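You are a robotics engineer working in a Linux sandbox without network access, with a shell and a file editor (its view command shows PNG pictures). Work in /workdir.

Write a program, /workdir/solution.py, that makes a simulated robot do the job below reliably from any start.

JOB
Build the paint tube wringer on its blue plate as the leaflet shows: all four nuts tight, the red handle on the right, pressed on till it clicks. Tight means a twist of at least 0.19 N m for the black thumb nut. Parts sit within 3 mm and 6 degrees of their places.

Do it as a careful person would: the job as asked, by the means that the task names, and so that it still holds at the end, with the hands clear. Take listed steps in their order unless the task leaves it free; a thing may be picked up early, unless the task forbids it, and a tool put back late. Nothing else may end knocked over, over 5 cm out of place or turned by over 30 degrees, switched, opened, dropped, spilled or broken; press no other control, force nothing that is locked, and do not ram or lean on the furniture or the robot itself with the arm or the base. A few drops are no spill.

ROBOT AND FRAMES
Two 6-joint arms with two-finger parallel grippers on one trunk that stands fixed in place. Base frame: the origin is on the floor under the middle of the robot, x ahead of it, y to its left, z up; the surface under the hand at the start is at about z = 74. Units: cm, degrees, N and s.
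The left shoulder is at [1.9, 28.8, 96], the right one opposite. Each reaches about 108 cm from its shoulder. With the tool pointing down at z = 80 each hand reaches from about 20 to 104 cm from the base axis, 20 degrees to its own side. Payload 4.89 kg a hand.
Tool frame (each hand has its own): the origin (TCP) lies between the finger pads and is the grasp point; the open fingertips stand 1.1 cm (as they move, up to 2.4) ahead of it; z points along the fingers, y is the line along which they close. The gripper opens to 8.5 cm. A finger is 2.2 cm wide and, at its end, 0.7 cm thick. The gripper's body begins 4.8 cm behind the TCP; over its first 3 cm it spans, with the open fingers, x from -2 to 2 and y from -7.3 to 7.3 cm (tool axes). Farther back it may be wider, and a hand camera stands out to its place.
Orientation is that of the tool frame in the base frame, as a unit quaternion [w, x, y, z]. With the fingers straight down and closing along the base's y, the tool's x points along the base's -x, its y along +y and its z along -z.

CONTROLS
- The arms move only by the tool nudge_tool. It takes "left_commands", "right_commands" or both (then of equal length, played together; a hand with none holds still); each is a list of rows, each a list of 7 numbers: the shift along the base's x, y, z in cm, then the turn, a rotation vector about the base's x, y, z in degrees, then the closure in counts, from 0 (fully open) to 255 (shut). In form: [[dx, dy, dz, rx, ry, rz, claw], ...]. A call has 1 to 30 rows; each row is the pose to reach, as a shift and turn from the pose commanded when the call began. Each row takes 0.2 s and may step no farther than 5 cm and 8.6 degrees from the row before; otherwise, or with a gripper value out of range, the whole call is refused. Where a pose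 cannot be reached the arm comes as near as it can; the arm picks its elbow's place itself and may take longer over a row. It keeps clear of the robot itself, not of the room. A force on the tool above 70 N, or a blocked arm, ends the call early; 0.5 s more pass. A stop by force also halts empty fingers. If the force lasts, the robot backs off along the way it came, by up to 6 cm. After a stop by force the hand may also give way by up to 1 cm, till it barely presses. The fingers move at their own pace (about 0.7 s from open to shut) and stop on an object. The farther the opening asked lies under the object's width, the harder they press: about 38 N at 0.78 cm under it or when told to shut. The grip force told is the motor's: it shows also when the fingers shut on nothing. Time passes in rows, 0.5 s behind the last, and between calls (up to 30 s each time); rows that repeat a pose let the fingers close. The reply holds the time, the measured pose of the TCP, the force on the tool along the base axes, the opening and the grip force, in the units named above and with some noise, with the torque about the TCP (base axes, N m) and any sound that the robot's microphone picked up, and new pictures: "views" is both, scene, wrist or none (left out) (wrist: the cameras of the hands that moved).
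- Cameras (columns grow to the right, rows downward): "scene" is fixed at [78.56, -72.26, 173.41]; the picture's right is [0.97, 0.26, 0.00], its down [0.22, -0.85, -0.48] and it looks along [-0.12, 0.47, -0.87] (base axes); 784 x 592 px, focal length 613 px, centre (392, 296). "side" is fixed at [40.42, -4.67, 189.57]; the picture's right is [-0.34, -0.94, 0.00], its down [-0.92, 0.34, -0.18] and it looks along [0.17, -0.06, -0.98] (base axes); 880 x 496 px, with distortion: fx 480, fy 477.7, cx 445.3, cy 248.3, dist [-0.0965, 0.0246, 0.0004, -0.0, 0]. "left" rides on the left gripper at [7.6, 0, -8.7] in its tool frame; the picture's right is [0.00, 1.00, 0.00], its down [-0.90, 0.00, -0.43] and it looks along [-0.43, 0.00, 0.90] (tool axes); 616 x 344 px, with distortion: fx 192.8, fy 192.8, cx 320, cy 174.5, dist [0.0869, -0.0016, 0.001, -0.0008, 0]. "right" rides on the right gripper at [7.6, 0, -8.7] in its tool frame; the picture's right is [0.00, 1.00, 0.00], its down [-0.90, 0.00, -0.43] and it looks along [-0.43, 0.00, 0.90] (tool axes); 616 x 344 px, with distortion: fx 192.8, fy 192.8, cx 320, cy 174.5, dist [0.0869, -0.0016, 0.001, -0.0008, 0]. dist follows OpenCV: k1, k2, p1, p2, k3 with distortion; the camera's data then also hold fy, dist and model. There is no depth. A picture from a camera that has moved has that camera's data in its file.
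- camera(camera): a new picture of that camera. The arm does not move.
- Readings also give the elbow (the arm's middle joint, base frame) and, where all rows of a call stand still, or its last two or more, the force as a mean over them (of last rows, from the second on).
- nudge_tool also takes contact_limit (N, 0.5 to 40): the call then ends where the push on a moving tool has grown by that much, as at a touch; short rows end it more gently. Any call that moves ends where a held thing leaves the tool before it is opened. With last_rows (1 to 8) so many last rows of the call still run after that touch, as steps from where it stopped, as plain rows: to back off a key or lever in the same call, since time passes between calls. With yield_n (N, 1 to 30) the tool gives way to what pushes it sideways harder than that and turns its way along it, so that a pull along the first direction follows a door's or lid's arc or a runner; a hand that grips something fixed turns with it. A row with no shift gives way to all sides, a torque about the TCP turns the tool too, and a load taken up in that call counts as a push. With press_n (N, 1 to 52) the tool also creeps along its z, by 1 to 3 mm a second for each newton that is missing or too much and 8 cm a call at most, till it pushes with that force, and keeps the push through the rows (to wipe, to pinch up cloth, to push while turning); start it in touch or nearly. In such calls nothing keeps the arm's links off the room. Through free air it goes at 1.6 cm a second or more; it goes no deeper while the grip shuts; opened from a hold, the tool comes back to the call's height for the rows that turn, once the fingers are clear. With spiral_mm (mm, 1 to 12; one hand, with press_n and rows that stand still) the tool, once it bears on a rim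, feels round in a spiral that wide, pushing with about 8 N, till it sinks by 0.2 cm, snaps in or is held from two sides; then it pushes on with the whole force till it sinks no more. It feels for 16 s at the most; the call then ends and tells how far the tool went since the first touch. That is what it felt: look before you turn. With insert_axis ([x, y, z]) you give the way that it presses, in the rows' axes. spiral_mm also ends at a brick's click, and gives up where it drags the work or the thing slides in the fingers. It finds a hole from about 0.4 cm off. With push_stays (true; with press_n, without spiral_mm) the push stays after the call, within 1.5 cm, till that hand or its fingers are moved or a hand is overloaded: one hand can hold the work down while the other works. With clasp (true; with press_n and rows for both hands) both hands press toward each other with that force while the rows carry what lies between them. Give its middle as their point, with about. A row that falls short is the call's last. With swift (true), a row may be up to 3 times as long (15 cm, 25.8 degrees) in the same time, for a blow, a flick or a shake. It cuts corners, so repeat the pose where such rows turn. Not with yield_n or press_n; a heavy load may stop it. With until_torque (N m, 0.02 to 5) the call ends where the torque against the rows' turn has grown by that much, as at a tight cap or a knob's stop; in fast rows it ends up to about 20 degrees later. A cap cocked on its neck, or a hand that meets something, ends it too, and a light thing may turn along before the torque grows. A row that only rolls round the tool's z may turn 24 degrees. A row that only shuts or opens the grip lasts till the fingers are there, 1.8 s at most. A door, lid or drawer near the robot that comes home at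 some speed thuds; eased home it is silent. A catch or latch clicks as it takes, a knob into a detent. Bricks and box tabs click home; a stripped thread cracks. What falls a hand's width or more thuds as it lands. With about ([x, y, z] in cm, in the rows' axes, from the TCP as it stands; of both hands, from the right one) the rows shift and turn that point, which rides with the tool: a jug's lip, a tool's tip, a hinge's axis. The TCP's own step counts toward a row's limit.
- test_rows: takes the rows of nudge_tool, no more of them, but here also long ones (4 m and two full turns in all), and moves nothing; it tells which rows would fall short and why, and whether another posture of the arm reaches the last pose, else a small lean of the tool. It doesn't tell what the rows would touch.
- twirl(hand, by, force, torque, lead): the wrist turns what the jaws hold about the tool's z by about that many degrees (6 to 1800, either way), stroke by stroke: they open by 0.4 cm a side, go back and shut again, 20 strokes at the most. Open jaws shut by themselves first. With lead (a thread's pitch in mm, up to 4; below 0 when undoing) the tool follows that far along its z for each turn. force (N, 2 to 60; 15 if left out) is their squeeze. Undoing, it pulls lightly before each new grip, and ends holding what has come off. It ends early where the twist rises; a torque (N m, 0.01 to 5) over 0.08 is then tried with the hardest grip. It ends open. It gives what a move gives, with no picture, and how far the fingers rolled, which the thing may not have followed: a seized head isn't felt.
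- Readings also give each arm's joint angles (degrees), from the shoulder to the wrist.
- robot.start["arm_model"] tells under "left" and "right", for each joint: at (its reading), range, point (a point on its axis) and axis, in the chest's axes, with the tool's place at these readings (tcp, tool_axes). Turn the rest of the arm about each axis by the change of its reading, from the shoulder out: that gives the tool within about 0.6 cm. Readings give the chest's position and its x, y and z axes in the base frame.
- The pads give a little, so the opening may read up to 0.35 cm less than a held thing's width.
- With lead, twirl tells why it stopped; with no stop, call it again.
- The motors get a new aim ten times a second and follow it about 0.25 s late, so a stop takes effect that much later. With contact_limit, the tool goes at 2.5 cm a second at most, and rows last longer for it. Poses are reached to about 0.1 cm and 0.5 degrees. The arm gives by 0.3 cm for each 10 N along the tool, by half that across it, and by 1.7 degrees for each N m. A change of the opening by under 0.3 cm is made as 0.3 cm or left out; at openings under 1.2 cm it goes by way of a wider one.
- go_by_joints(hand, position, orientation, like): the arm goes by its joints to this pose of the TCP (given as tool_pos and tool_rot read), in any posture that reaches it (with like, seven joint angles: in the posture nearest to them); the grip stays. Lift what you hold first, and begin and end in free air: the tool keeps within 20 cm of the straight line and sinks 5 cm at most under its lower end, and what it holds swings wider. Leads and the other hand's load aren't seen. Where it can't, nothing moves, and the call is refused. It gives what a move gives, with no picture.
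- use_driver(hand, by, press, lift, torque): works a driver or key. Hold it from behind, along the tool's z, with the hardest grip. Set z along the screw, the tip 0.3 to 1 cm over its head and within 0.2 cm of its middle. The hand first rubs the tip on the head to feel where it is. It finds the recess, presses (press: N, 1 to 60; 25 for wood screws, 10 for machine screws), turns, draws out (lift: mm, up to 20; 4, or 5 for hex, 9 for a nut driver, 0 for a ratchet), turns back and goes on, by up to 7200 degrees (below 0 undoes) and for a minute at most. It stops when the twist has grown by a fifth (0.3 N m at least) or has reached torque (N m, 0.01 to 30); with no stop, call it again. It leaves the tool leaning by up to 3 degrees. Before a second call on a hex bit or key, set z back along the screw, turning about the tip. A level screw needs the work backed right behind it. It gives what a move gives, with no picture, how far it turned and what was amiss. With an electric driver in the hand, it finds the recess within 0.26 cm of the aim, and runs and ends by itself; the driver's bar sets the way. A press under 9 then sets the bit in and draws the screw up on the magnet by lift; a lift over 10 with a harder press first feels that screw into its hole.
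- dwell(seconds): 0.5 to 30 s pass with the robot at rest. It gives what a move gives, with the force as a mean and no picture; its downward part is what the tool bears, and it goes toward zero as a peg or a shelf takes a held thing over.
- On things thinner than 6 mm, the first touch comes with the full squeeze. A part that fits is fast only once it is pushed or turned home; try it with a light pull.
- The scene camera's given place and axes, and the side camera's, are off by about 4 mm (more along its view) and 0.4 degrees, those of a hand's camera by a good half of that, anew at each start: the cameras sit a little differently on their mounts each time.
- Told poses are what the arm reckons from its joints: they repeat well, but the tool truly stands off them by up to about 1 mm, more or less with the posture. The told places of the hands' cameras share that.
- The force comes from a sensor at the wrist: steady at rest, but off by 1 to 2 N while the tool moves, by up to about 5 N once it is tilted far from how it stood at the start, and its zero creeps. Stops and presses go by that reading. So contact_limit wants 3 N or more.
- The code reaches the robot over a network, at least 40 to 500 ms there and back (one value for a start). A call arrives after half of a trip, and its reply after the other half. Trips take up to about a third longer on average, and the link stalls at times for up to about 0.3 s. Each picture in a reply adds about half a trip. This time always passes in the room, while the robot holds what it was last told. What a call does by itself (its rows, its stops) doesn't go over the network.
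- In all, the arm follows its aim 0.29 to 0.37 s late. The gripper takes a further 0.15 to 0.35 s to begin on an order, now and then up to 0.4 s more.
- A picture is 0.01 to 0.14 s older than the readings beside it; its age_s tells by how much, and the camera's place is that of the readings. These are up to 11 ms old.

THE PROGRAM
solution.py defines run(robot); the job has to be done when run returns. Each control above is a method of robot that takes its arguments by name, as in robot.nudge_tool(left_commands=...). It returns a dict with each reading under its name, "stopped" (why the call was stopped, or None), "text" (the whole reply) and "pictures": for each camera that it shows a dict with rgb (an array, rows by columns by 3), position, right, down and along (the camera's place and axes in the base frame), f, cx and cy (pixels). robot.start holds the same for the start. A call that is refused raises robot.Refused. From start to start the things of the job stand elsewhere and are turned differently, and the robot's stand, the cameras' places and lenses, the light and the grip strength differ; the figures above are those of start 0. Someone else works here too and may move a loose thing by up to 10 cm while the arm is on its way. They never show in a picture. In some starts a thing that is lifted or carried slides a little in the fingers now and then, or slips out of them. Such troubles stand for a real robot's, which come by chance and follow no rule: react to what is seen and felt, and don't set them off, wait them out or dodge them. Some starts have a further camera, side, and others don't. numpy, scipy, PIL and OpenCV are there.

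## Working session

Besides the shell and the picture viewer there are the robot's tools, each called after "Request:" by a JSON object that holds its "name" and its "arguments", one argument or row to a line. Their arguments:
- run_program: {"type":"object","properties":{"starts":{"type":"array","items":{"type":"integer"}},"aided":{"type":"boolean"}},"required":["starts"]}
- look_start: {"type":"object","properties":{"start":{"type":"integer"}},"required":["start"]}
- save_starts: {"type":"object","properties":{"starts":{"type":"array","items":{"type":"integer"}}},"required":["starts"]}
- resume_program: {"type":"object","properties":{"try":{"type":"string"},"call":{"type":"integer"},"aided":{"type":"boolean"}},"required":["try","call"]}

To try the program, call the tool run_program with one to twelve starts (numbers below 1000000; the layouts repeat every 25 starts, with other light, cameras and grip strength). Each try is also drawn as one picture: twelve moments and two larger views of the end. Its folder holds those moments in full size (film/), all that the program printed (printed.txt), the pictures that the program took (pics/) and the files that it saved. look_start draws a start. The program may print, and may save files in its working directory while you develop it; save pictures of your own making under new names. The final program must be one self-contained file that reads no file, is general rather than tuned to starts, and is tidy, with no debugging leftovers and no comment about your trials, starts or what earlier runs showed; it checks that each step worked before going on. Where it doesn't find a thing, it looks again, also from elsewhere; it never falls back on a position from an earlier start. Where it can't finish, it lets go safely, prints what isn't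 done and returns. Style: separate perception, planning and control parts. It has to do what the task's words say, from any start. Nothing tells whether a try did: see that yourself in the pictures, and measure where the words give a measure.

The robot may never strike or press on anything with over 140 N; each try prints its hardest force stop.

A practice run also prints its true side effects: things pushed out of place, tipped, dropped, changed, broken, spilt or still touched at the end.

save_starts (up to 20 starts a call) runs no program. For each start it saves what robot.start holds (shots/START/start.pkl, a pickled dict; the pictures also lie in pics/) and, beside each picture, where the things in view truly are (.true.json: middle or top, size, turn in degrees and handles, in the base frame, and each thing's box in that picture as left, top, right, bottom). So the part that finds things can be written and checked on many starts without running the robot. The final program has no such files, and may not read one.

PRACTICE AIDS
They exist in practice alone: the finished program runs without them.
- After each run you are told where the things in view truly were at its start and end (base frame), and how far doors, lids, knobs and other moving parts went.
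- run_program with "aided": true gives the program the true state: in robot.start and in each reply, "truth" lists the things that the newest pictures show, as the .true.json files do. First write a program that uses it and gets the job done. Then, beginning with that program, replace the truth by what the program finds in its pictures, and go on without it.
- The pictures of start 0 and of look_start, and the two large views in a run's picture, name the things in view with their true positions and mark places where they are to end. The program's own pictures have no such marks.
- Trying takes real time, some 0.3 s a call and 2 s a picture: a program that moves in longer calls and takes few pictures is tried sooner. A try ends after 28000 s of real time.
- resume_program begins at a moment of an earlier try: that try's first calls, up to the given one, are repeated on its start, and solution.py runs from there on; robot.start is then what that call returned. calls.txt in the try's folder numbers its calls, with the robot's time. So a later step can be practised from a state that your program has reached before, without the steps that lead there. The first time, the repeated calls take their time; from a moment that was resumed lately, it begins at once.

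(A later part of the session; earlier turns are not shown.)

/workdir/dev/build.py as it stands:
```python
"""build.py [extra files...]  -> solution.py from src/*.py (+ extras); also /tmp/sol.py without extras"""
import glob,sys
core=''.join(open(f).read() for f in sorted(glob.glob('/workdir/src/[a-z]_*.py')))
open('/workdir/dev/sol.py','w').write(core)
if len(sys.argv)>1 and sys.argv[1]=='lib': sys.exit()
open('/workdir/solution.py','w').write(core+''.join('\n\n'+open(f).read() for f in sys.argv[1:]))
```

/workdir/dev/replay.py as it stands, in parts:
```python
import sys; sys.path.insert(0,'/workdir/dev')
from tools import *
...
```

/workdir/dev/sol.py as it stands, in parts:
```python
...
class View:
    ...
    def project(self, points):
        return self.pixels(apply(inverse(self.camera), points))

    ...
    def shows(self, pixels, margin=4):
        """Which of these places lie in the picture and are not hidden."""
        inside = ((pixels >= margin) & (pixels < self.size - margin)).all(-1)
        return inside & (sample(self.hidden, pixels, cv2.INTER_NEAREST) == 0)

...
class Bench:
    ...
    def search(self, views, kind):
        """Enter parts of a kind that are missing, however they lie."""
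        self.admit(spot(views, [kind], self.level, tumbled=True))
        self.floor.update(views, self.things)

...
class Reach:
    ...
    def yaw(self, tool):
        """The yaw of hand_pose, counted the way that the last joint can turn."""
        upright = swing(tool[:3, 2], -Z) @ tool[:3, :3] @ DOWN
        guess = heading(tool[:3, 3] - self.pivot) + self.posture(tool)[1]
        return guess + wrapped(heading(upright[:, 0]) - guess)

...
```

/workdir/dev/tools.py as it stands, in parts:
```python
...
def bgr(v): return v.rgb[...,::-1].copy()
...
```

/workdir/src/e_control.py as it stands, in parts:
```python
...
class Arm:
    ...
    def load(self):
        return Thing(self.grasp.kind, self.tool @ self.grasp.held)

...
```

```bash
cd /workdir; cat > dev/tr.sh <<'E'
#!/bin/bash
# usage: tr.sh run pattern before after [nth]
f=runs/$1/trace.txt; n=$(grep -n "$2" $f | sed -n "${5:-1}p" | cut -d: -f1)
sed -n "$((n-$3)),$((n+$4))p" $f | grep -v "look_from>go\|look_from>look\|look_from>grip\|in_fingers\|settle>creep\|>look \[\|seat_pose\|>grip \[.*w [38]\.[0-9]* $" | sed -E "s/ +/ /g; s/the force on the tool changed.*/touch/; s/ cpu[0-9.]+//; s/ yaw[-0-9]+//; s/>creep>move|>move//" | cut -c1-${6:-170}
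E
chmod +x dev/tr.sh; dev/tr.sh 018_start97 "DROP red bar" 2 215
```

```text
#722 1690s r fetch>pick_up>lift [ 72.47 -34.52 79.27] ln3 F [-1.9 0.4 -0.5] w 7.59 
 ! DROP red bar
#723 1694s r fit>lower_into>line_up>go [ 78.51 -19.28 88.55] ln0 F [-1.8 0.5 0.3] w 8.51 
#724 1695s r fit>lower_into>line_up>go [ 78.51 -19.29 88.55] ln0 F [-1.8 0.4 0.5] w 8.51 
#725 1697s r fit>lower_into>line_up>go [ 78.51 -19.29 88.55] ln0 F [-1.9 0.5 0.5] w 0.0 
 ! TROUBLE it has slipped out of the fingers
#726 1698s r recover>withdraw [ 78.45 -19.29 90.05] ln0 F [-1.7 1. 0. ] w 6.69 
 = search 
 red bar [ 77.83 -21.53 75.43 0. -0. 4.33] tilt0 sc0.51 ev108 TRUE-[-0.03 0.03 -0.13] tilt 0
 = locate red bar [ 77.81 -21.54 75.4 -0. 0. 4.48] tilt0 sc0.78 ev156 TRUE-[-0.01 0.04 -0.1 ] tilt 0
 = grasp_for_seat None
 = grasp_to_shift None
 = grasp_to_shift None
 ! TROUBLE it lies where the fingers cannot take it
#738 1750s r recover>withdraw [ 77.82 -21.48 89.99] ln0 F [-1.7 0.4 0.5] w 8.51 
 = locate red bar [ 77.81 -21.51 75.39 -7.32 179.85 -0. ] tilt0 sc0.79 ev155 TRUE-[-0.01 0.01 -0.09] tilt 0
 = grasp_for_seat None
 = grasp_to_shift None
 = grasp_to_shift None
 ! TROUBLE it lies where the fingers cannot take it
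#743 1785s r recover>withdraw [ 77.84 -21.57 89.88] ln0 F [-1.8 0.5 0.2] w 8.51 
 = locate red bar [ 77.83 -21.47 75.44 -171.47 -6.96 1.97] tilt8 sc0.83 ev168 TRUE-[-0.03 -0.03 -0.14] tilt 0
 = grasp_for_seat None
 = grasp_to_shift None
 = grasp_to_shift None
 ! TROUBLE it lies where the fingers cannot take it
#748 1816s r recover>withdraw [ 77.79 -21.55 89.88] ln0 F [-1.2 0.9 0.1] w 8.51 
 = locate red bar [ 77.81 -21.51 75.38 -0. -0. -175.53] tilt0 sc0.79 ev154 TRUE-[-0.01 0.01 -0.08] tilt 0
 = grasp_for_seat None
 = grasp_to_shift None
 = grasp_to_shift None
 ! TROUBLE it lies where the fingers cannot take it
#753 1850s r recover>withdraw [ 77.78 -21.44 89.9 ] ln0 F [-1.3 0.4 -0.1] w 8.51 
 = locate red bar [ 77.81 -21.53 75.38 179.88 6.49 -0. ] tilt0 sc0.80 ev161 TRUE-[-0.01 0.03 -0.08] tilt 0
 = grasp_for_seat None
 = grasp_to_shift None
 = grasp_to_shift None
 ! TROUBLE it lies where the fingers cannot take it
#758 1884s r recover>withdraw [ 77.84 -21.6 89.84] ln1 F [-1.5 0.6 -0.3] w 8.51 
 = locate red bar [ 77.81 -21.48 75.43 2.41 13.66 -175.24] tilt9 sc0.83 ev163 TRUE-[-0.01 -0.02 -0.13] tilt 0
 = grasp_for_seat None
 = set_down_pose [ 63. -17.8 75.69 127.28 127.28 0. ]
 = grasp_to_shift [Grasp([ 0.8 0. 1.19 127.28 -127.28 0. ] w7.6 o8.5 seat0), [ 77.85 -22.46 76.49 -118.72 -127.82 -11.31]]
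#763 1909s r fetch>pick_up>go [ 77.76 -23.04 88.42] ln9 F [-1.4 0.6 0.3] w 8.51 
#764 1913s r fetch>pick_up>go [ 77.78 -23.06 80.42] ln9 F [-1.3 0.2 0.1] w 8.51 
 = seen_again red bar [ 77.81 -21.55 75.43 2.36 13.64 -174.84] tilt9 sc0.33 ev0 TRUE-[-0.01 0.05 -0.13] tilt 0
#769 1920s r fetch>pick_up>feel [ 77.89 -22.5 76.53] ln9 F [-1.4 0.2 0.7] w 8.51 
#770 1922s r fetch>pick_up>squeeze>grip [ 77.89 -22.5 76.55] ln9 F [-1.3 0.1 0.9] w 7.59 
#772 1925s r fetch>pick_up>lift [ 77.86 -22.5 78.53] ln9 F [-1.8 0.3 -0.8] w 7.59 
 = set_down_pose [ 63. -17.77 75.72 -127.28 -127.28 -0. ]
 ! TROUBLE there is no clear way for the arm
#773 1926s r recover>lift [ 77.81 -22.49 80.49] ln9 F [-1.2 0.6 -1.5] w 7.59 
 = set_down_pose [ 63. -17.77 75.72 -127.28 -127.28 -0. ]
#774 1929s r recover>set_down>go [ 63.02 -17.81 88.05] ln0 F [-1.3 0.3 0. ] w 7.59 ['heard: thud']
#775 1934s r recover>set_down>go [ 63.05 -17.74 78.68] ln0 F [-1.4 0.6 0.1] w 7.59 
#777 1938s r recover>set_down>lower_and_leave>feel [ 63.04 -17.73 76.13] ln0 F [-1.5 0.4 0.1] w 7.59 ['stopped in row 13 (right hand): touch
#779 1942s r recover>set_down>lower_and_leave>withdraw [ 63.03 -17.71 78.66] ln0 F [-1.6 0. 0.1] w 8.45 
 = locate red bar [ 63.01 -16.77 74.53 0. 0. -0.56] tilt0 sc0.80 ev194 TRUE-[ 0.09 -0.03 -0.03] tilt 0
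 = grasp_for_seat [Grasp([ 0. 0. 1.09 127.28 -127.28 0. ] w7.6 o8.5 seat1), [ 63.01 -16.77 75.62 -126.66 127.9 0. ]]
#785 1956s r fetch>pick_up>go [ 63.06 -16.81 82.93] ln0 F [-1.7 0.3 0.4] w 8.45 
#786 1959s r fetch>pick_up>go [ 62.93 -16.73 79.58] ln0 F [-2.1 0.4 0.8] w 8.45 
 = seen_again red bar [ 63.03 -16.71 74.53 0. 0. -0.46] tilt0 sc0.94 ev0 TRUE-[ 0.07 -0.09 -0.03] tilt 0
#791 1966s r fetch>pick_up>feel [ 63. -16.69 75.63] ln0 F [-1.8 0.4 1.1] w 8.45 
#792 1967s r fetch>pick_up>squeeze>grip [ 63.07 -16.67 75.62] ln0 F [-1.7 0.5 0.9] w 7.59 
#794 1970s r fetch>pick_up>lift [ 63.05 -16.69 77.64] ln0 F [-1.6 0. -0.2] w 7.59 
#795 1973s r fit>lower_into>line_up>go [ 78.5 -19.29 88.45] ln0 F [-1.9 0.8 0.1] w 7.59 
#796 1975s r fit>lower_into>line_up>go [ 78.47 -19.29 86.41] ln0 F [-2. 0.1 0.3] w 7.59 
 = slide np.float64(-0.03838648713595684)
#799 1980s r fit>lower_into>feel [ 78.46 -19.3 82.71] ln0 F [-1.8 0. 1.2] w 7.59 ['stopped in row 9 (right hand): touch
 = lower_into load-seat [-0.03 -0.02 0.01]
#801 1983s r fit>withdraw [ 78.48 -19.26 85.68] ln0 F [-1.6 0. -0.4] w 8.45 
 = shown red bar [ 78.49 -19.3 81.59 -0. 0. 0.05] tilt0 sc0.74 ev51 TRUE-[0.01 0. 0.01] tilt 0
 = sees_in_place True
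 = locate thumb nut [ 76.26 -41.65 75.56 -0. -0. -11.87] tilt0 sc0.76 ev66 TRUE-[ 0.04 -0.05 -0.16] tilt 0
 = lacks_hole np.False_
 = grasp_for_seat [Grasp([ 0. 0. 2.12 0. 180. 0. ] w2.4 o3.6 seat1), [ 76.26 -41.65 77.68 23.49 178.46 -0. ]]
#810 2001s r fetch>pick_up>go [ 76.24 -41.69 83.39] ln0 F [-1.7 0.1 -0.1] w 3.61 
#811 2002s r fetch>pick_up>go [ 76.26 -41.67 81.72] ln0 F [-1.7 0.1 0.6] w 3.61 
 = seen_again thumb nut [ 76.27 -41.66 75.56 -0. -0. -11.87] tilt0 sc0.66 ev0 TRUE-[ 0.03 -0.04 -0.16] tilt 0
#816 2010s r fetch>pick_up>feel [ 76.25 -41.67 77.68] ln0 F [-2.2 0.4 0.2] w 3.61 
#817 2011s r fetch>pick_up>squeeze>grip [ 76.25 -41.67 77.69] ln0 F [-2. 0.2 0.6] w 2.29 
#819 2014s r fetch>pick_up>lift [ 76.25 -41.66 79.68] ln0 F [-1.8 0.1 0.3] w 2.29 
#820 2018s r fit>lower_into>line_up>go [81.04 -8.67 89.62] ln0 F [-1.9 -0.4 0.4] w 2.29 
#821 2020s r fit>lower_into>line_up>go [81.13 -8.69 87.59] ln0 F [-1.9 -0.4 0.1] w 2.29 
 = slide np.float64(-0.00020808779100586625)
#826 2026s r fit>lower_into>feel [81.06 -8.74 85.56] ln0 F [-2.5 -0.2 1.8] w 2.29 ['stopped in row 5 (right hand): touch
 = lower_into load-seat [ 0. -0.04 0.69]
#827 2055s r fit>tighten>twirl [81.07 -8.73 85.45] ln1 F [-1.7 0. -0.1] w 3.52 ['fingers rolled: 360.0', 'strokes: 4']
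#829 2122s r fit>tighten>twirl [81.08 -8.72 85.26] ln0 F [-1.6 0.2 0.3] w 3.52 ['fingers rolled: 1040.0', 'strokes: 7']
#833 2194s r fit>tighten>twirl [81.08 -8.72 84.88] ln1 F [-1.9 -0.4 -0.1] w 3.52 ['fingers rolled: 772.0', 'strokes: 7', 'stopped: the twist at the wrist rose to the torq
#835 2208s r fit>tighten>twirl [81.11 -8.69 84.92] ln0 F [-1.9 -0.5 -0.2] w 3.52 ['fingers rolled: 0.0', 'strokes: 2', 'stopped: the twist at the wrist rose to the torque
#836 2209s r fit>withdraw [81.11 -8.69 86.93] ln0 F [-1.5 0.1 -0.6] w 3.52 
 = locate thumb nut [ 52.57 -29. 74.75 -0. 0. -1.68] tilt0 sc0.85 ev88 TRUE-[ 0.03 -0. -0.15] tilt 0
 = lacks_hole np.False_
 = grasp_for_seat [Grasp([ 0. 0. 2.12 0. 180. 0. ] w2.4 o3.6 seat1), [ 52.57 -29. 76.87 -0. -180. 0. ]]
#844 2230s r fetch>pick_up>go [ 52.63 -29.03 82.77] ln0 F [-2.1 -0.3 0.2] w 3.56 
#845 2231s r fetch>pick_up>go [ 52.53 -29. 80.83] ln0 F [-1.4 -0.1 0.5] w 3.56 
 = seen_again thumb nut [ 52.58 -28.98 74.75 0. 0. -1.67] tilt0 sc0.79 ev0 TRUE-[ 0.02 -0.02 -0.15] tilt 0
#850 2238s r fetch>pick_up>feel [ 52.6 -29.01 76.89] ln0 F [-1.9 0. 0.2] w 3.56 
#851 2240s r fetch>pick_up>squeeze>grip [ 52.6 -29.01 76.9 ] ln0 F [-2. -0.2 0.6] w 2.35 
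#853 2243s r fetch>pick_up>lift [ 52.59 -29.03 78.88] ln0 F [-1.9 -0.2 -0.2] w 2.35 
#854 2247s r fit>lower_into>line_up>go [ 81.14 -19.28 89.59] ln0 F [-2.1 -0.4 0.4] w 2.35 
#855 2249s r fit>lower_into>line_up>go [ 81.09 -19.25 87.61] ln0 F [-2. 0.1 0.6] w 2.35 
 = slide np.float64(-0.0022660470972274884)
#860 2255s r fit>lower_into>feel [ 81.07 -19.32 85.56] ln1 F [-1.5 -0.5 1. ] w 2.29 ['stopped in row 5 (right hand): touch
 = lower_into load-seat [-0.04 -0.01 0.68]
```

```bash
cd /workdir; dev/tr.sh 018_start97 "fell short" 12 22 1 230; echo ======; dev/tr.sh 018_start102 "DROP black spacer" 3 85 1 190
```

```text
#912 2530s r fetch>pick_up>feel [ 64.81 -21.32 76.75] ln40 F [-1.2 -0.1 -0.1] w 3.61 
#913 2532s r fetch>pick_up>squeeze>grip [ 64.81 -21.33 76.76] ln40 F [-1.2 -0.2 0.1] w 2.44 
#915 2534s r fetch>pick_up>lift [ 64.77 -21.33 78.78] ln40 F [-0.8 0.3 -0.7] w 2.44 
 = set_down_pose [ 66.01 -15.26 76.46 66.73 -115.59 31.13]
#916 2539s r fetch>set_down>go [ 66. -15.21 79.47] ln50 F [-1.6 -1. 0.3] w 2.44 
#918 2544s r fetch>set_down>lower_and_leave>feel [ 66.06 -15.23 76.39] ln50 F [-1.7 -1.1 1.2] w 2.44 ['stopped in row 15 (right hand): touch
#920 2548s r fetch>set_down>lower_and_leave>withdraw [70.39 -7.6 83.79] ln50 F [-2. -1.2 1.1] w 3.23 
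#921 2549s r recover>withdraw [70.37 -7.64 83.89] ln50 F [-1.8 -1.4 0.9] w 3.23 ['right hand out of reach, approached as far as the arm can: row 1 (row 1: joint 3 at its end (1 is at the shoul']
 ! TROUBLE the right arm fell short (None)
#922 2550s r recover>withdraw [70.41 -7.46 84.02] ln50 F [-1.6 -1.4 0.3] w 3.23 ['right hand out of reach, approached as far as the arm can: row 1 (row 1: joint 3 at its end (1 is at the shoul']
 ! TROUBLE the right arm fell short (None)
#923 2551s r recover>withdraw [70.4 -7.4 84.24] ln49 F [-1.7 -1.1 0.5] w 3.23 ['right hand out of reach, approached as far as the arm can: row 1 (row 1: joint 3 at its end (1 is at the shoul']
 ! TROUBLE the right arm fell short (None)
#924 2552s r recover>withdraw [70.4 -7.31 84.33] ln49 F [-2.4 -0.9 0.7] w 3.23 ['right hand out of reach, approached as far as the arm can: row 1 (row 1: joint 3 at its end (1 is at the shoul']
 ! TROUBLE the right arm fell short (None)
#925 2553s r recover>withdraw [70.32 -7.18 84.56] ln49 F [-1.6 -1.4 0.4] w 3.23 ['right hand out of reach, approached as far as the arm can: row 1 (row 1: joint 3 at its end (1 is at the shoul']
 ! TROUBLE the right arm fell short (None)
#926 2554s r recover>withdraw [70.31 -7.09 84.62] ln49 F [-2. -1. 0.5] w 3.23 ['right hand out of reach, approached as far as the arm can: row 1 (row 1: joint 3 at its end (1 is at the shoul']
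 ! TROUBLE the right arm fell short (None)
#927 2555s r recover>withdraw [70.31 -6.97 84.78] ln49 F [-1.7 -1.1 0.3] w 3.23 ['right hand out of reach, approached as far as the arm can: row 1 (row 1: joint 3 at its end (1 is at the shoul']
 ! TROUBLE the right arm fell short (None)
#928 2556s r recover>withdraw [70.37 -6.87 84.96] ln49 F [-1.9 -1.3 0.6] w 3.23 ['right hand out of reach, approached as far as the arm can: row 1 (row 1: joint 3 at its end (1 is at the shoul']
 ! TROUBLE the right arm fell short (None)
#929 2557s r recover>withdraw [70.36 -6.77 85.15] ln48 F [-1.9 -0.9 0.3] w 3.23 ['right hand out of reach, approached as far as the arm can: row 1 (row 1: joint 3 at its end (1 is at the shoul']
 ! TROUBLE the right arm fell short (None)
#930 2558s r recover>withdraw [70.35 -6.68 85.34] ln48 F [-2. -0.5 -0.1] w 3.23 ['right hand out of reach, approached as far as the arm can: row 1 (row 1: joint 3 at its end (1 is at the shoul']
 ! TROUBLE the right arm fell short (None)
#931 2559s r recover>withdraw [70.35 -6.62 85.46] ln48 F [-2.4 -0.8 0. ] w 3.23 ['right hand out of reach, approached as far as the arm can: row 1 (row 1: joint 3 at its end (1 is at the shoul']
 ! TROUBLE the right arm fell short (None)
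#932 2560s r recover>withdraw [70.36 -6.45 85.65] ln48 F [-1.9 -1.1 0.4] w 3.23 ['right hand out of reach, approached as far as the arm can: row 1 (row 1: joint 3 at its end (1 is at the shoul']
======
#281 613s r fetch>pick_up>lift [ 62.66 -11.53 79.8 ] ln0 F [ 0.3 0. -0.9] w 2.41 
 ! DROP black spacer
#282 617s r fit>lower_into>line_up>go [ 73.52 -18.7 90.28] ln0 F [ 0.2 -0.2 -0.6] w 3.37 
#283 618s r fit>lower_into>line_up>go [ 73.52 -18.7 90.28] ln0 F [ 0.4 -0.2 -0.5] w 3.37 
#284 620s r fit>lower_into>line_up>go [ 73.52 -18.7 90.28] ln0 F [ 0.2 -0.2 -0.3] w 0.0 
 ! TROUBLE it has slipped out of the fingers
#285 621s r recover>withdraw [ 73.55 -18.7 91.76] ln0 F [ 0.3 -0.2 -0.4] w 1.39 
 = search 
 black spacer [ 81.18 -8.45 75.32 -0. -0. 149.31] tilt0 sc0.76 ev385 TRUE-[ 0.02 0.05 -0.12] tilt 0
 = locate black spacer [ 81.18 -8.44 75.32 0. 0. 149.21] tilt0 sc0.00 ev-0 TRUE-[ 5.62 6.74 -0.12] tilt 0
 = search 
 black spacer [ 86.74 -1.78 75.34 -0. -0. 147.87] tilt0 sc0.78 ev417 TRUE-[ 0.06 0.08 -0.14] tilt 0
 black spacer [ 70.12 -30.46 74.94 -42.97 -99.79 99.79] tilt90 sc0.37 ev-10 TRUE-[ 3.38 11.76 3.36] tilt 0
 = locate black spacer [ 68.86 -31.79 75.31 68.98 -69.48 68.98] tilt90 sc0.34 ev-1 TRUE-[ 4.64 13.09 2.99] tilt 0
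 = search 
 black spacer [ 86.74 -1.78 75.34 -0. -0. 147.87] tilt0 sc0.78 ev417 TRUE-[ 0.06 0.08 -0.14] tilt 0
 black spacer [ 71.31 -20.04 79.66 88.76 17.48 17.48] tilt90 sc0.47 ev2 TRUE-[ 2.19 1.34 -1.36] tilt 0
 = locate black spacer [ 71.17 -19.73 79.56 -71.03 -34.28 -18.19] tilt78 sc0.35 ev11 TRUE-[ 2.33 1.03 -1.26] tilt 0
 = search 
 black spacer [ 86.74 -1.78 75.34 -0. -0. 147.87] tilt0 sc0.78 ev417 TRUE-[ 0.06 0.08 -0.14] tilt 0
 = locate black spacer [ 86.74 -1.75 75.32 0. 0. 147.15] tilt0 sc0.80 ev269 TRUE-[ 0.06 0.05 -0.12] tilt 0
 = grasp_for_seat [Grasp([ 0. 0. 2.47 180. -0. 0. ] w2.4 o3.6 seat1), [ 86.74 -1.75 77.79 -50.9 -172.65 0. ]]
#332 772s r fetch>pick_up>go [86.71 -1.78 83.36] ln0 F [ 0.2 -0.3 -0.6] w 3.63 
#333 774s r fetch>pick_up>go [86.69 -1.68 81.84] ln0 F [ 0.7 -0.2 -0.1] w 3.63 
 = seen_again black spacer [ 86.77 -1.77 75.32 0. 0. 147.47] tilt0 sc0.79 ev0 TRUE-[ 0.03 0.07 -0.12] tilt 0
#338 780s r fetch>pick_up>feel [86.82 -1.76 77.76] ln1 F [ 0.8 -0.6 -0.1] w 3.63 
#339 782s r fetch>pick_up>squeeze>grip [86.82 -1.76 77.76] ln1 F [ 0.7 -0.4 0.1] w 2.41 
#341 784s r fetch>pick_up>lift [86.79 -1.77 79.76] ln1 F [ 0.6 -0.4 -0.9] w 2.41 
#342 788s r fit>lower_into>line_up>go [ 73.51 -18.74 90.17] ln0 F [ 0.5 -0.2 -0.4] w 2.41 
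#343 790s r fit>lower_into>line_up>go [ 73.49 -18.75 86.17] ln1 F [ 0.8 0.1 -0.4] w 2.41 
```

```bash
cd /workdir; dev/tr.sh 018_start77 "DROP thumb" 1 75 1 175 | grep -v "pick_up>go\|lacks_hole\|>lift \|withdraw" | head -60; echo =====; python - <<'E'
import glob,re,numpy as np
for f in sorted(glob.glob('/workdir/runs/01[1-8]*/trace.txt')+glob.glob('/workdir/runs/009*/trace.txt')):
    drop=False; seat=None; lift=None; last=''; n=0
    for l in open(f):
        if '! DROP' in l: drop=True
        m=re.search(r'= (seat_pose|set_down_pose) \[(.*?)\]',l)
        if m: seat=np.array(m[2].split()[:3],float); kind=m[1]
        if l.startswith('#'):
            last=l; p=np.array(re.search(r'\[(.*?)\]',l)[1].split(),float)
            if 'pick_up>lift' in l: lift=p; t0=float(l.split()[1][:-1])
        if 'TROUBLE' in l and 'slipped' in l:
            if not drop and lift is not None: print(f[14:25],kind[:4],last.split()[3][-24:],'gone %.0f left %.0f h %.0f dt %.0f'%(np.linalg.norm((p-lift)[:2]),np.linalg.norm((p-seat)[:2]),p[2]-74,float(last.split()[1][:-1])-t0))
            drop=False
E
```

```text
 ! DROP thumb nut
#778 2061s r fit>lower_into>line_up>go [ 71.44 -25.1 87.72] ln0 F [ 0.7 -0.5 0.3] w 3.28 ['heard: thud']
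#779 2062s r fit>lower_into>line_up>go [ 71.45 -25.14 87.73] ln0 F [ 0.4 -0.6 0.3] w 3.28 ['heard: thud']
#780 2064s r fit>lower_into>line_up>go [ 71.45 -25.14 87.73] ln0 F [ 0.4 -0.8 0.3] w 0.0 
 ! TROUBLE it has slipped out of the fingers
 = search 
 thumb nut [ 53.96 -53.91 74.59 0. -0. 10.79] tilt0 sc0.75 ev116 TRUE-[-0.06 0.11 0.01] tilt 0
 thumb nut [ 70.16 -61.32 75.46 -0. 0. 14.55] tilt0 sc0.71 ev97 TRUE-[-0.06 0.02 -0.06] tilt 0
 thumb nut [ 69.49 -55.02 75.51 0. -0. 8.18] tilt0 sc0.67 ev94 TRUE-[-0.09 0.02 -0.11] tilt 0
 = locate thumb nut [ 69.43 -55.06 75.53 0. 0. 5.99] tilt0 sc0.73 ev60 TRUE-[-0.03 0.06 -0.13] tilt 0
 = grasp_for_seat [Grasp([ 0. 0. 2.12 0. 180. 0. ] w2.4 o3.6 seat1), [ 69.43 -55.06 77.66 -68.88 -166.3 -0. ]]
 = seen_again thumb nut [ 69.38 -55.04 75.53 0. 0. 5.99] tilt0 sc0.63 ev0 TRUE-[ 0.02 0.04 -0.13] tilt 0
#801 2112s r fetch>pick_up>feel [ 69.36 -54.98 77.74] ln0 F [ 0.6 -0.7 1.2] w 3.6 
#802 2114s r fetch>pick_up>squeeze>grip [ 69.36 -54.98 77.75] ln0 F [ 0.4 -0.5 1.2] w 2.43 
#805 2121s r fit>lower_into>line_up>go [ 76.09 -18.81 87.69] ln0 F [ 1.3 -1. 0.4] w 2.43 
 = slide np.float64(0.03529341895901091)
#810 2127s r fit>lower_into>feel [ 76.06 -18.79 85.63] ln0 F [0.9 0. 1.2] w 2.43 ['stopped in row 5 (right hand): touch
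 = lower_into load-seat [-0.04 0.01 0.67]
#811 2158s r fit>tighten>twirl [ 76.14 -18.82 85.57] ln1 F [ 1.6 -0.2 0.3] w 3.71 ['fingers rolled: 360.0', 'strokes: 4']
#813 2227s r fit>tighten>twirl [ 76.11 -18.78 85.15] ln0 F [ 0.9 -0.7 0.5] w 3.71 ['fingers rolled: 1040.0', 'strokes: 7']
#815 2300s r fit>tighten>twirl [ 76.1 -18.77 84.9 ] ln0 F [ 0.8 -0.3 0.1] w 3.71 ['fingers rolled: 770.0', 'strokes: 7', 'stopped: the twist at the wrist rose to the torque as
#817 2314s r fit>tighten>twirl [ 76.11 -18.78 84.9 ] ln0 F [ 1. -0.1 1. ] w 3.47 ['fingers rolled: 0.0', 'strokes: 2', 'stopped: the twist at the wrist rose to the torque aske
 = locate thumb nut [ 53.92 -53.87 74.7 -0. -0. 18.63] tilt0 sc0.82 ev79 TRUE-[-0.02 0.07 -0.1 ] tilt 0
 = grasp_for_seat [Grasp([ 0. 0. 2.12 0. 180. 0. ] w2.4 o3.6 seat1), [ 53.92 -53.87 76.82 46.62 173.86 -0. ]]
 = seen_again thumb nut [ 53.93 -53.87 74.7 -0. -0. 18.66] tilt0 sc0.80 ev0 TRUE-[-0.03 0.07 -0.1 ] tilt 0
#830 2342s r fetch>pick_up>feel [ 53.95 -53.89 76.78] ln0 F [ 0.5 -0.2 0.5] w 3.55 
=====
011_start57 set_ fetch>pick_up>lift>move gone 0 left 0 h 5 dt 0
011_start60 set_ fetch>set_down>go>move gone 5 left 30 h 13 dt 1
011_start60 set_ r>set_down>go>creep>move gone 51 left 0 h 19 dt 38
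012_start57 seat fetch>pick_up>lift>move gone 0 left 28 h 5 dt 0
012_start60 seat wer_into>line_up>go>move gone 13 left 23 h 16 dt 3
013_start76 seat wer_into>line_up>go>move gone 5 left 9 h 13 dt 2
013_start76 seat wer_into>line_up>go>move gone 1 left 16 h 13 dt 1
013_start76 set_ fetch>set_down>go>move gone 0 left 22 h 15 dt 1
013_start77 seat wer_into>line_up>go>move gone 1 left 16 h 16 dt 1
013_start80 set_ fetch>set_down>go>move gone 0 left 27 h 9 dt 2
013_start80 seat wer_into>line_up>go>move gone 7 left 11 h 15 dt 2
013_start80 seat wer_into>line_up>go>move gone 10 left 1 h 16 dt 3
013_start80 seat wer_into>line_up>go>move gone 6 left 17 h 12 dt 2
013_start80 seat wer_into>line_up>go>move gone 21 left 17 h 14 dt 3
013_start81 seat wer_into>line_up>go>move gone 2 left 14 h 13 dt 2
013_start82 seat wer_into>line_up>go>move gone 7 left 5 h 15 dt 3
013_start83 seat wer_into>line_up>go>move gone 9 left 12 h 16 dt 2
014_start85 seat wer_into>line_up>go>move gone 7 left 10 h 13 dt 2
014_start87 set_ fetch>set_down>go>move gone 19 left 31 h 10 dt 2
014_start87 seat wer_into>line_up>go>move gone 7 left 6 h 15 dt 2
014_start90 seat wer_into>line_up>go>move gone 11 left 0 h 16 dt 3
014_start91 seat wer_into>line_up>go>move gone 18 left 1 h 16 dt 3
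014_start92 set_ fetch>set_down>go>move gone 9 left 12 h 8 dt 2
014_start92 seat wer_into>line_up>go>move gone 26 left 12 h 16 dt 4
018_start77 set_ fetch>set_down>go>move gone 31 left 1 h 14 dt 5
018_start77 seat fetch>pick_up>lift>move gone 0 left 21 h 6 dt 0
018_start77 seat wer_into>line_up>go>move gone 9 left 24 h 14 dt 2
018_start82 seat fetch>pick_up>lift>move gone 0 left 18 h 6 dt 0
018_start97 set_ fetch>pick_up>lift>move gone 0 left 19 h 4 dt 0
018_start97 set_ fetch>set_down>go>move gone 15 left 2 h 8 dt 3
018_start97 seat fit>press_on gone 28 left 2 h 8 dt 19
018_start97 seat ine_up>settle>creep>move gone 17 left 2 h 7 dt 10
018_start97 set_ h>set_down>go>creep>move gone 18 left 0 h 14 dt 4
018_start99 seat wer_into>line_up>go>move gone 3 left 28 h 14 dt 1
```

```bash
cd /workdir; export OMP_NUM_THREADS=1; cat > dev/track.py <<'E'
import sys,pickle,gzip,numpy as np
V=pickle.load(gzip.open(f'/workdir/runs/{sys.argv[1]}/views.pkl')); name=sys.argv[2]; last=set()
for v in V:
    if not v['truth']: continue
    now={(tuple(np.round(np.array(t['centre'])*2)/2),round(t['tilt']/10)*10) for t in v['truth'] if name in t['name']}
    new={x for x in now if not any(np.linalg.norm(np.subtract(x[0],y[0]))<1.1 and abs(x[1]-y[1])<20 for y in last)}
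    if new and v['n']>=int(sys.argv[3]): print(v['n'],v['tag'][-32:],[(tuple(map(float,a)),b) for a,b in new])
    last|=now
E
python dev/track.py 018_start77 thumb 770; grep -n "TROUBLE\|DROP" runs/018_start77/trace.txt | tail -8; dev/tr.sh 018_start77 "cannot take" 22 12 1 170; echo ====; python dev/track.py 018_start82 thumb 700; dev/tr.sh 018_start82 "cannot take" 9 1 1 170
```

```text
784 find>look_around>look_from [((99.0, 14.5, 0.5), 180)]
806 wer_into>line_up>allow_for_slide [((76.0, -19.0, 85.5), 0)]
822 find>inspect>look_from [((76.0, -18.5, 82.5), 0)]
838 find>look_around>look_from [((56.5, -51.5, 74.5), 0)]
869 wer_into>line_up>allow_for_slide [((76.0, -29.5, 85.5), 0)]
885 find>inspect>look_from [((76.0, -29.5, 82.5), 0)]
899 wer_into>line_up>allow_for_slide [((71.0, -18.5, 85.5), 0)]
917 find>inspect>look_from [((71.0, -18.5, 82.5), 0)]
683:   ! TROUBLE it has slipped out of the fingers
754:   ! DROP black spacer
758:   ! TROUBLE it has slipped out of the fingers
1091:   ! DROP thumb nut
1095:   ! TROUBLE it has slipped out of the fingers
1173:   ! TROUBLE it has slipped out of the fingers
1381:   ! TROUBLE it lies where the fingers cannot take it
1781:   ! TROUBLE no thumb nut is to be seen
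 = search 
 thumb nut [ 72.31 -23. 77.76 69.71 -68.61 -68.61] tilt90 sc0.35 ev14 TRUE-[-1.41 4.3 4.94] tilt 0
 = locate thumb nut [ 72.33 -22.48 76.92 -14.55 -99.6 10.08] tilt100 sc0.63 ev29 TRUE-[-1.43 3.78 5.78] tilt 0
 = lacks_hole False
 = grasp_for_seat None
 = grasp_to_shift None
 = grasp_to_shift None
 ! TROUBLE it lies where the fingers cannot take it
#993 3121s r recover>withdraw [ 72.28 -22.97 89.79] ln0 F [ 0.8 -1.1 0.2] w 8.51 
 = locate thumb nut [ 72.34 -22.42 76.92 -13.29 -89.19 10.57] tilt90 sc0.00 ev0 TRUE-[-1.44 3.72 5.78] tilt 0
====
713 find>inspect>look_from [((81.0, -29.5, 82.5), 0)]
731 find>look_around>look_from [((61.5, -43.0, 75.5), 0)]
954 wer_into>line_up>allow_for_slide [((76.0, -18.5, 85.5), 0)]
970 find>inspect>look_from [((76.0, -18.5, 82.5), 0)]
 = locate thumb nut [ 77.22 -22.23 77.35 29.77 -97.42 -24.01] tilt101 sc0.67 ev35 TRUE-[3.88 3.53 5.35] tilt 0
 = lacks_hole False
 = grasp_for_seat None
 = grasp_to_shift None
 = grasp_to_shift None
 ! TROUBLE it lies where the fingers cannot take it
#911 2636s r recover>withdraw [ 77.12 -21.85 89.91] ln0 F [0.1 0.3 0.6] w 8.51 
```

```bash
cd /workdir; export OMP_NUM_THREADS=1; python dev/build.py lib; grep -n "DROP thumb" -A1 runs/018_start82/trace.txt | cut -c1-120; cat > /tmp/b.py <<'E'
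import sys; sys.path.insert(0,'/workdir/dev')
from replay import *
vs=load('018_start82')
p=np.array([73,-31,75.6])
sel=[v for v in vs if v.n>700 and v.shows(v.project(p)[None],30)[0]]
print([(v.n,round(np.linalg.norm(v.eye-p))) for v in sel][:40])
sel=[v for v in sel if v.n>int(sys.argv[1])][:8]
ims=[]
for v in sel:
    u=v.project(p).astype(int); im=cv2.copyMakeBorder(bgr(v),80,80,80,80,0)[u[1]+20:u[1]+140,u[0]+20:u[0]+140]
    im=(255*(cv2.resize(im,None,fx=2.5,fy=2.5,interpolation=cv2.INTER_CUBIC)/255.)**.75).astype(np.uint8); cv2.putText(im,str(v.n),(5,20),0,.7,(0,0,255),2); ims.append(im)
cv2.imwrite('/workdir/v/nut82.png',np.vstack([np.hstack(ims[:4]),np.hstack(ims[4:8])]))
E
python /tmp/b.py 820
```

```text
932:   ! DROP thumb nut
933-#636 1485s r fit>lower_into>line_up>go>move [ 77.32 -25.31  87.75] yaw-10 ln0 F [0.4 0.9 1.6] w 3.25 ['heard: thud']
--
1059:   ! DROP thumb nut
1060-#725 2016s r fit>lower_into>line_up>go>move [ 66.46 -34.74  87.65] yaw-13 ln0 F [-0.1  1.7  0.8] w 3.33 ['heard: th
[(731, 23), (733, 27), (735, 25), (750, 20), (753, 20), (755, 24), (757, 24), (759, 24), (761, 28), (765, 35), (769, 29), (771, 23), (773, 22), (775, 26), (777, 23), (779, 23), (786, 38), (790, 31), (792, 26), (794, 21), (796, 26), (798, 23), (800, 27), (803, 19), (806, 19), (808, 25), (810, 23), (812, 23), (819, 38), (823, 31), (826, 21), (828, 20), (830, 25), (832, 23), (834, 23), (843, 67), (854, 41), (856, 36), (862, 35), (868, 36)]
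```

View /workdir/v/nut82.png

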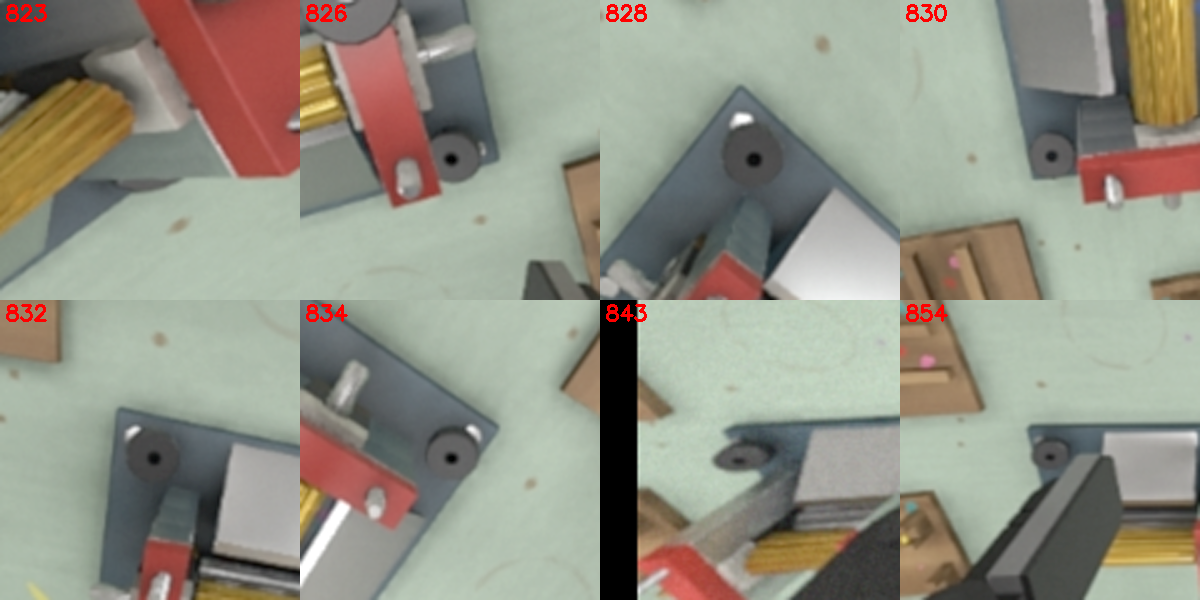

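```bash
cd /workdir && wc -l src/*.py dev/*.py && ls runs | tail -30
```

```text
   197 src/a_geometry.py
   267 src/b_parts.py
   678 src/c_perception.py
   367 src/d_planning.py
   570 src/e_control.py
     6 dev/build.py
    38 dev/cam.py
    34 dev/ctl.py
     3 dev/ed.py
    89 dev/exp1.py
    21 dev/exp2.py
    20 dev/fit2.py
    18 dev/fit3.py
    47 dev/fit4.py
    29 dev/fit5.py
    20 dev/fitplate.py
    73 dev/log.py
    14 dev/mont.py
    35 dev/replay.py
    36 dev/sab.py
    15 dev/slides.py
    11 dev/slips.py
  2079 dev/sol.py
    25 dev/t_close.py
    26 dev/t_floor.py
    13 dev/t_lean.py
    48 dev/t_plan.py
    27 dev/t_survey.py
    26 dev/t_tumble.py
    46 dev/tools.py
     8 dev/track.py
    87 dev/vis0.py
    19 dev/x_torque.py
    13 dev/x_torque2.py
  5005 total
013_start79
013_start80
013_start81
013_start82
013_start83
014_start84
014_start85
014_start86
014_start87
014_start88
014_start89
014_start90
014_start91
014_start92
014_start93
014_start94
014_start95
015_start84
016_start84
017_start90
018_start100
018_start101
018_start102
018_start77
018_start78
018_start82
018_start96
018_start97
018_start98
018_start99
```

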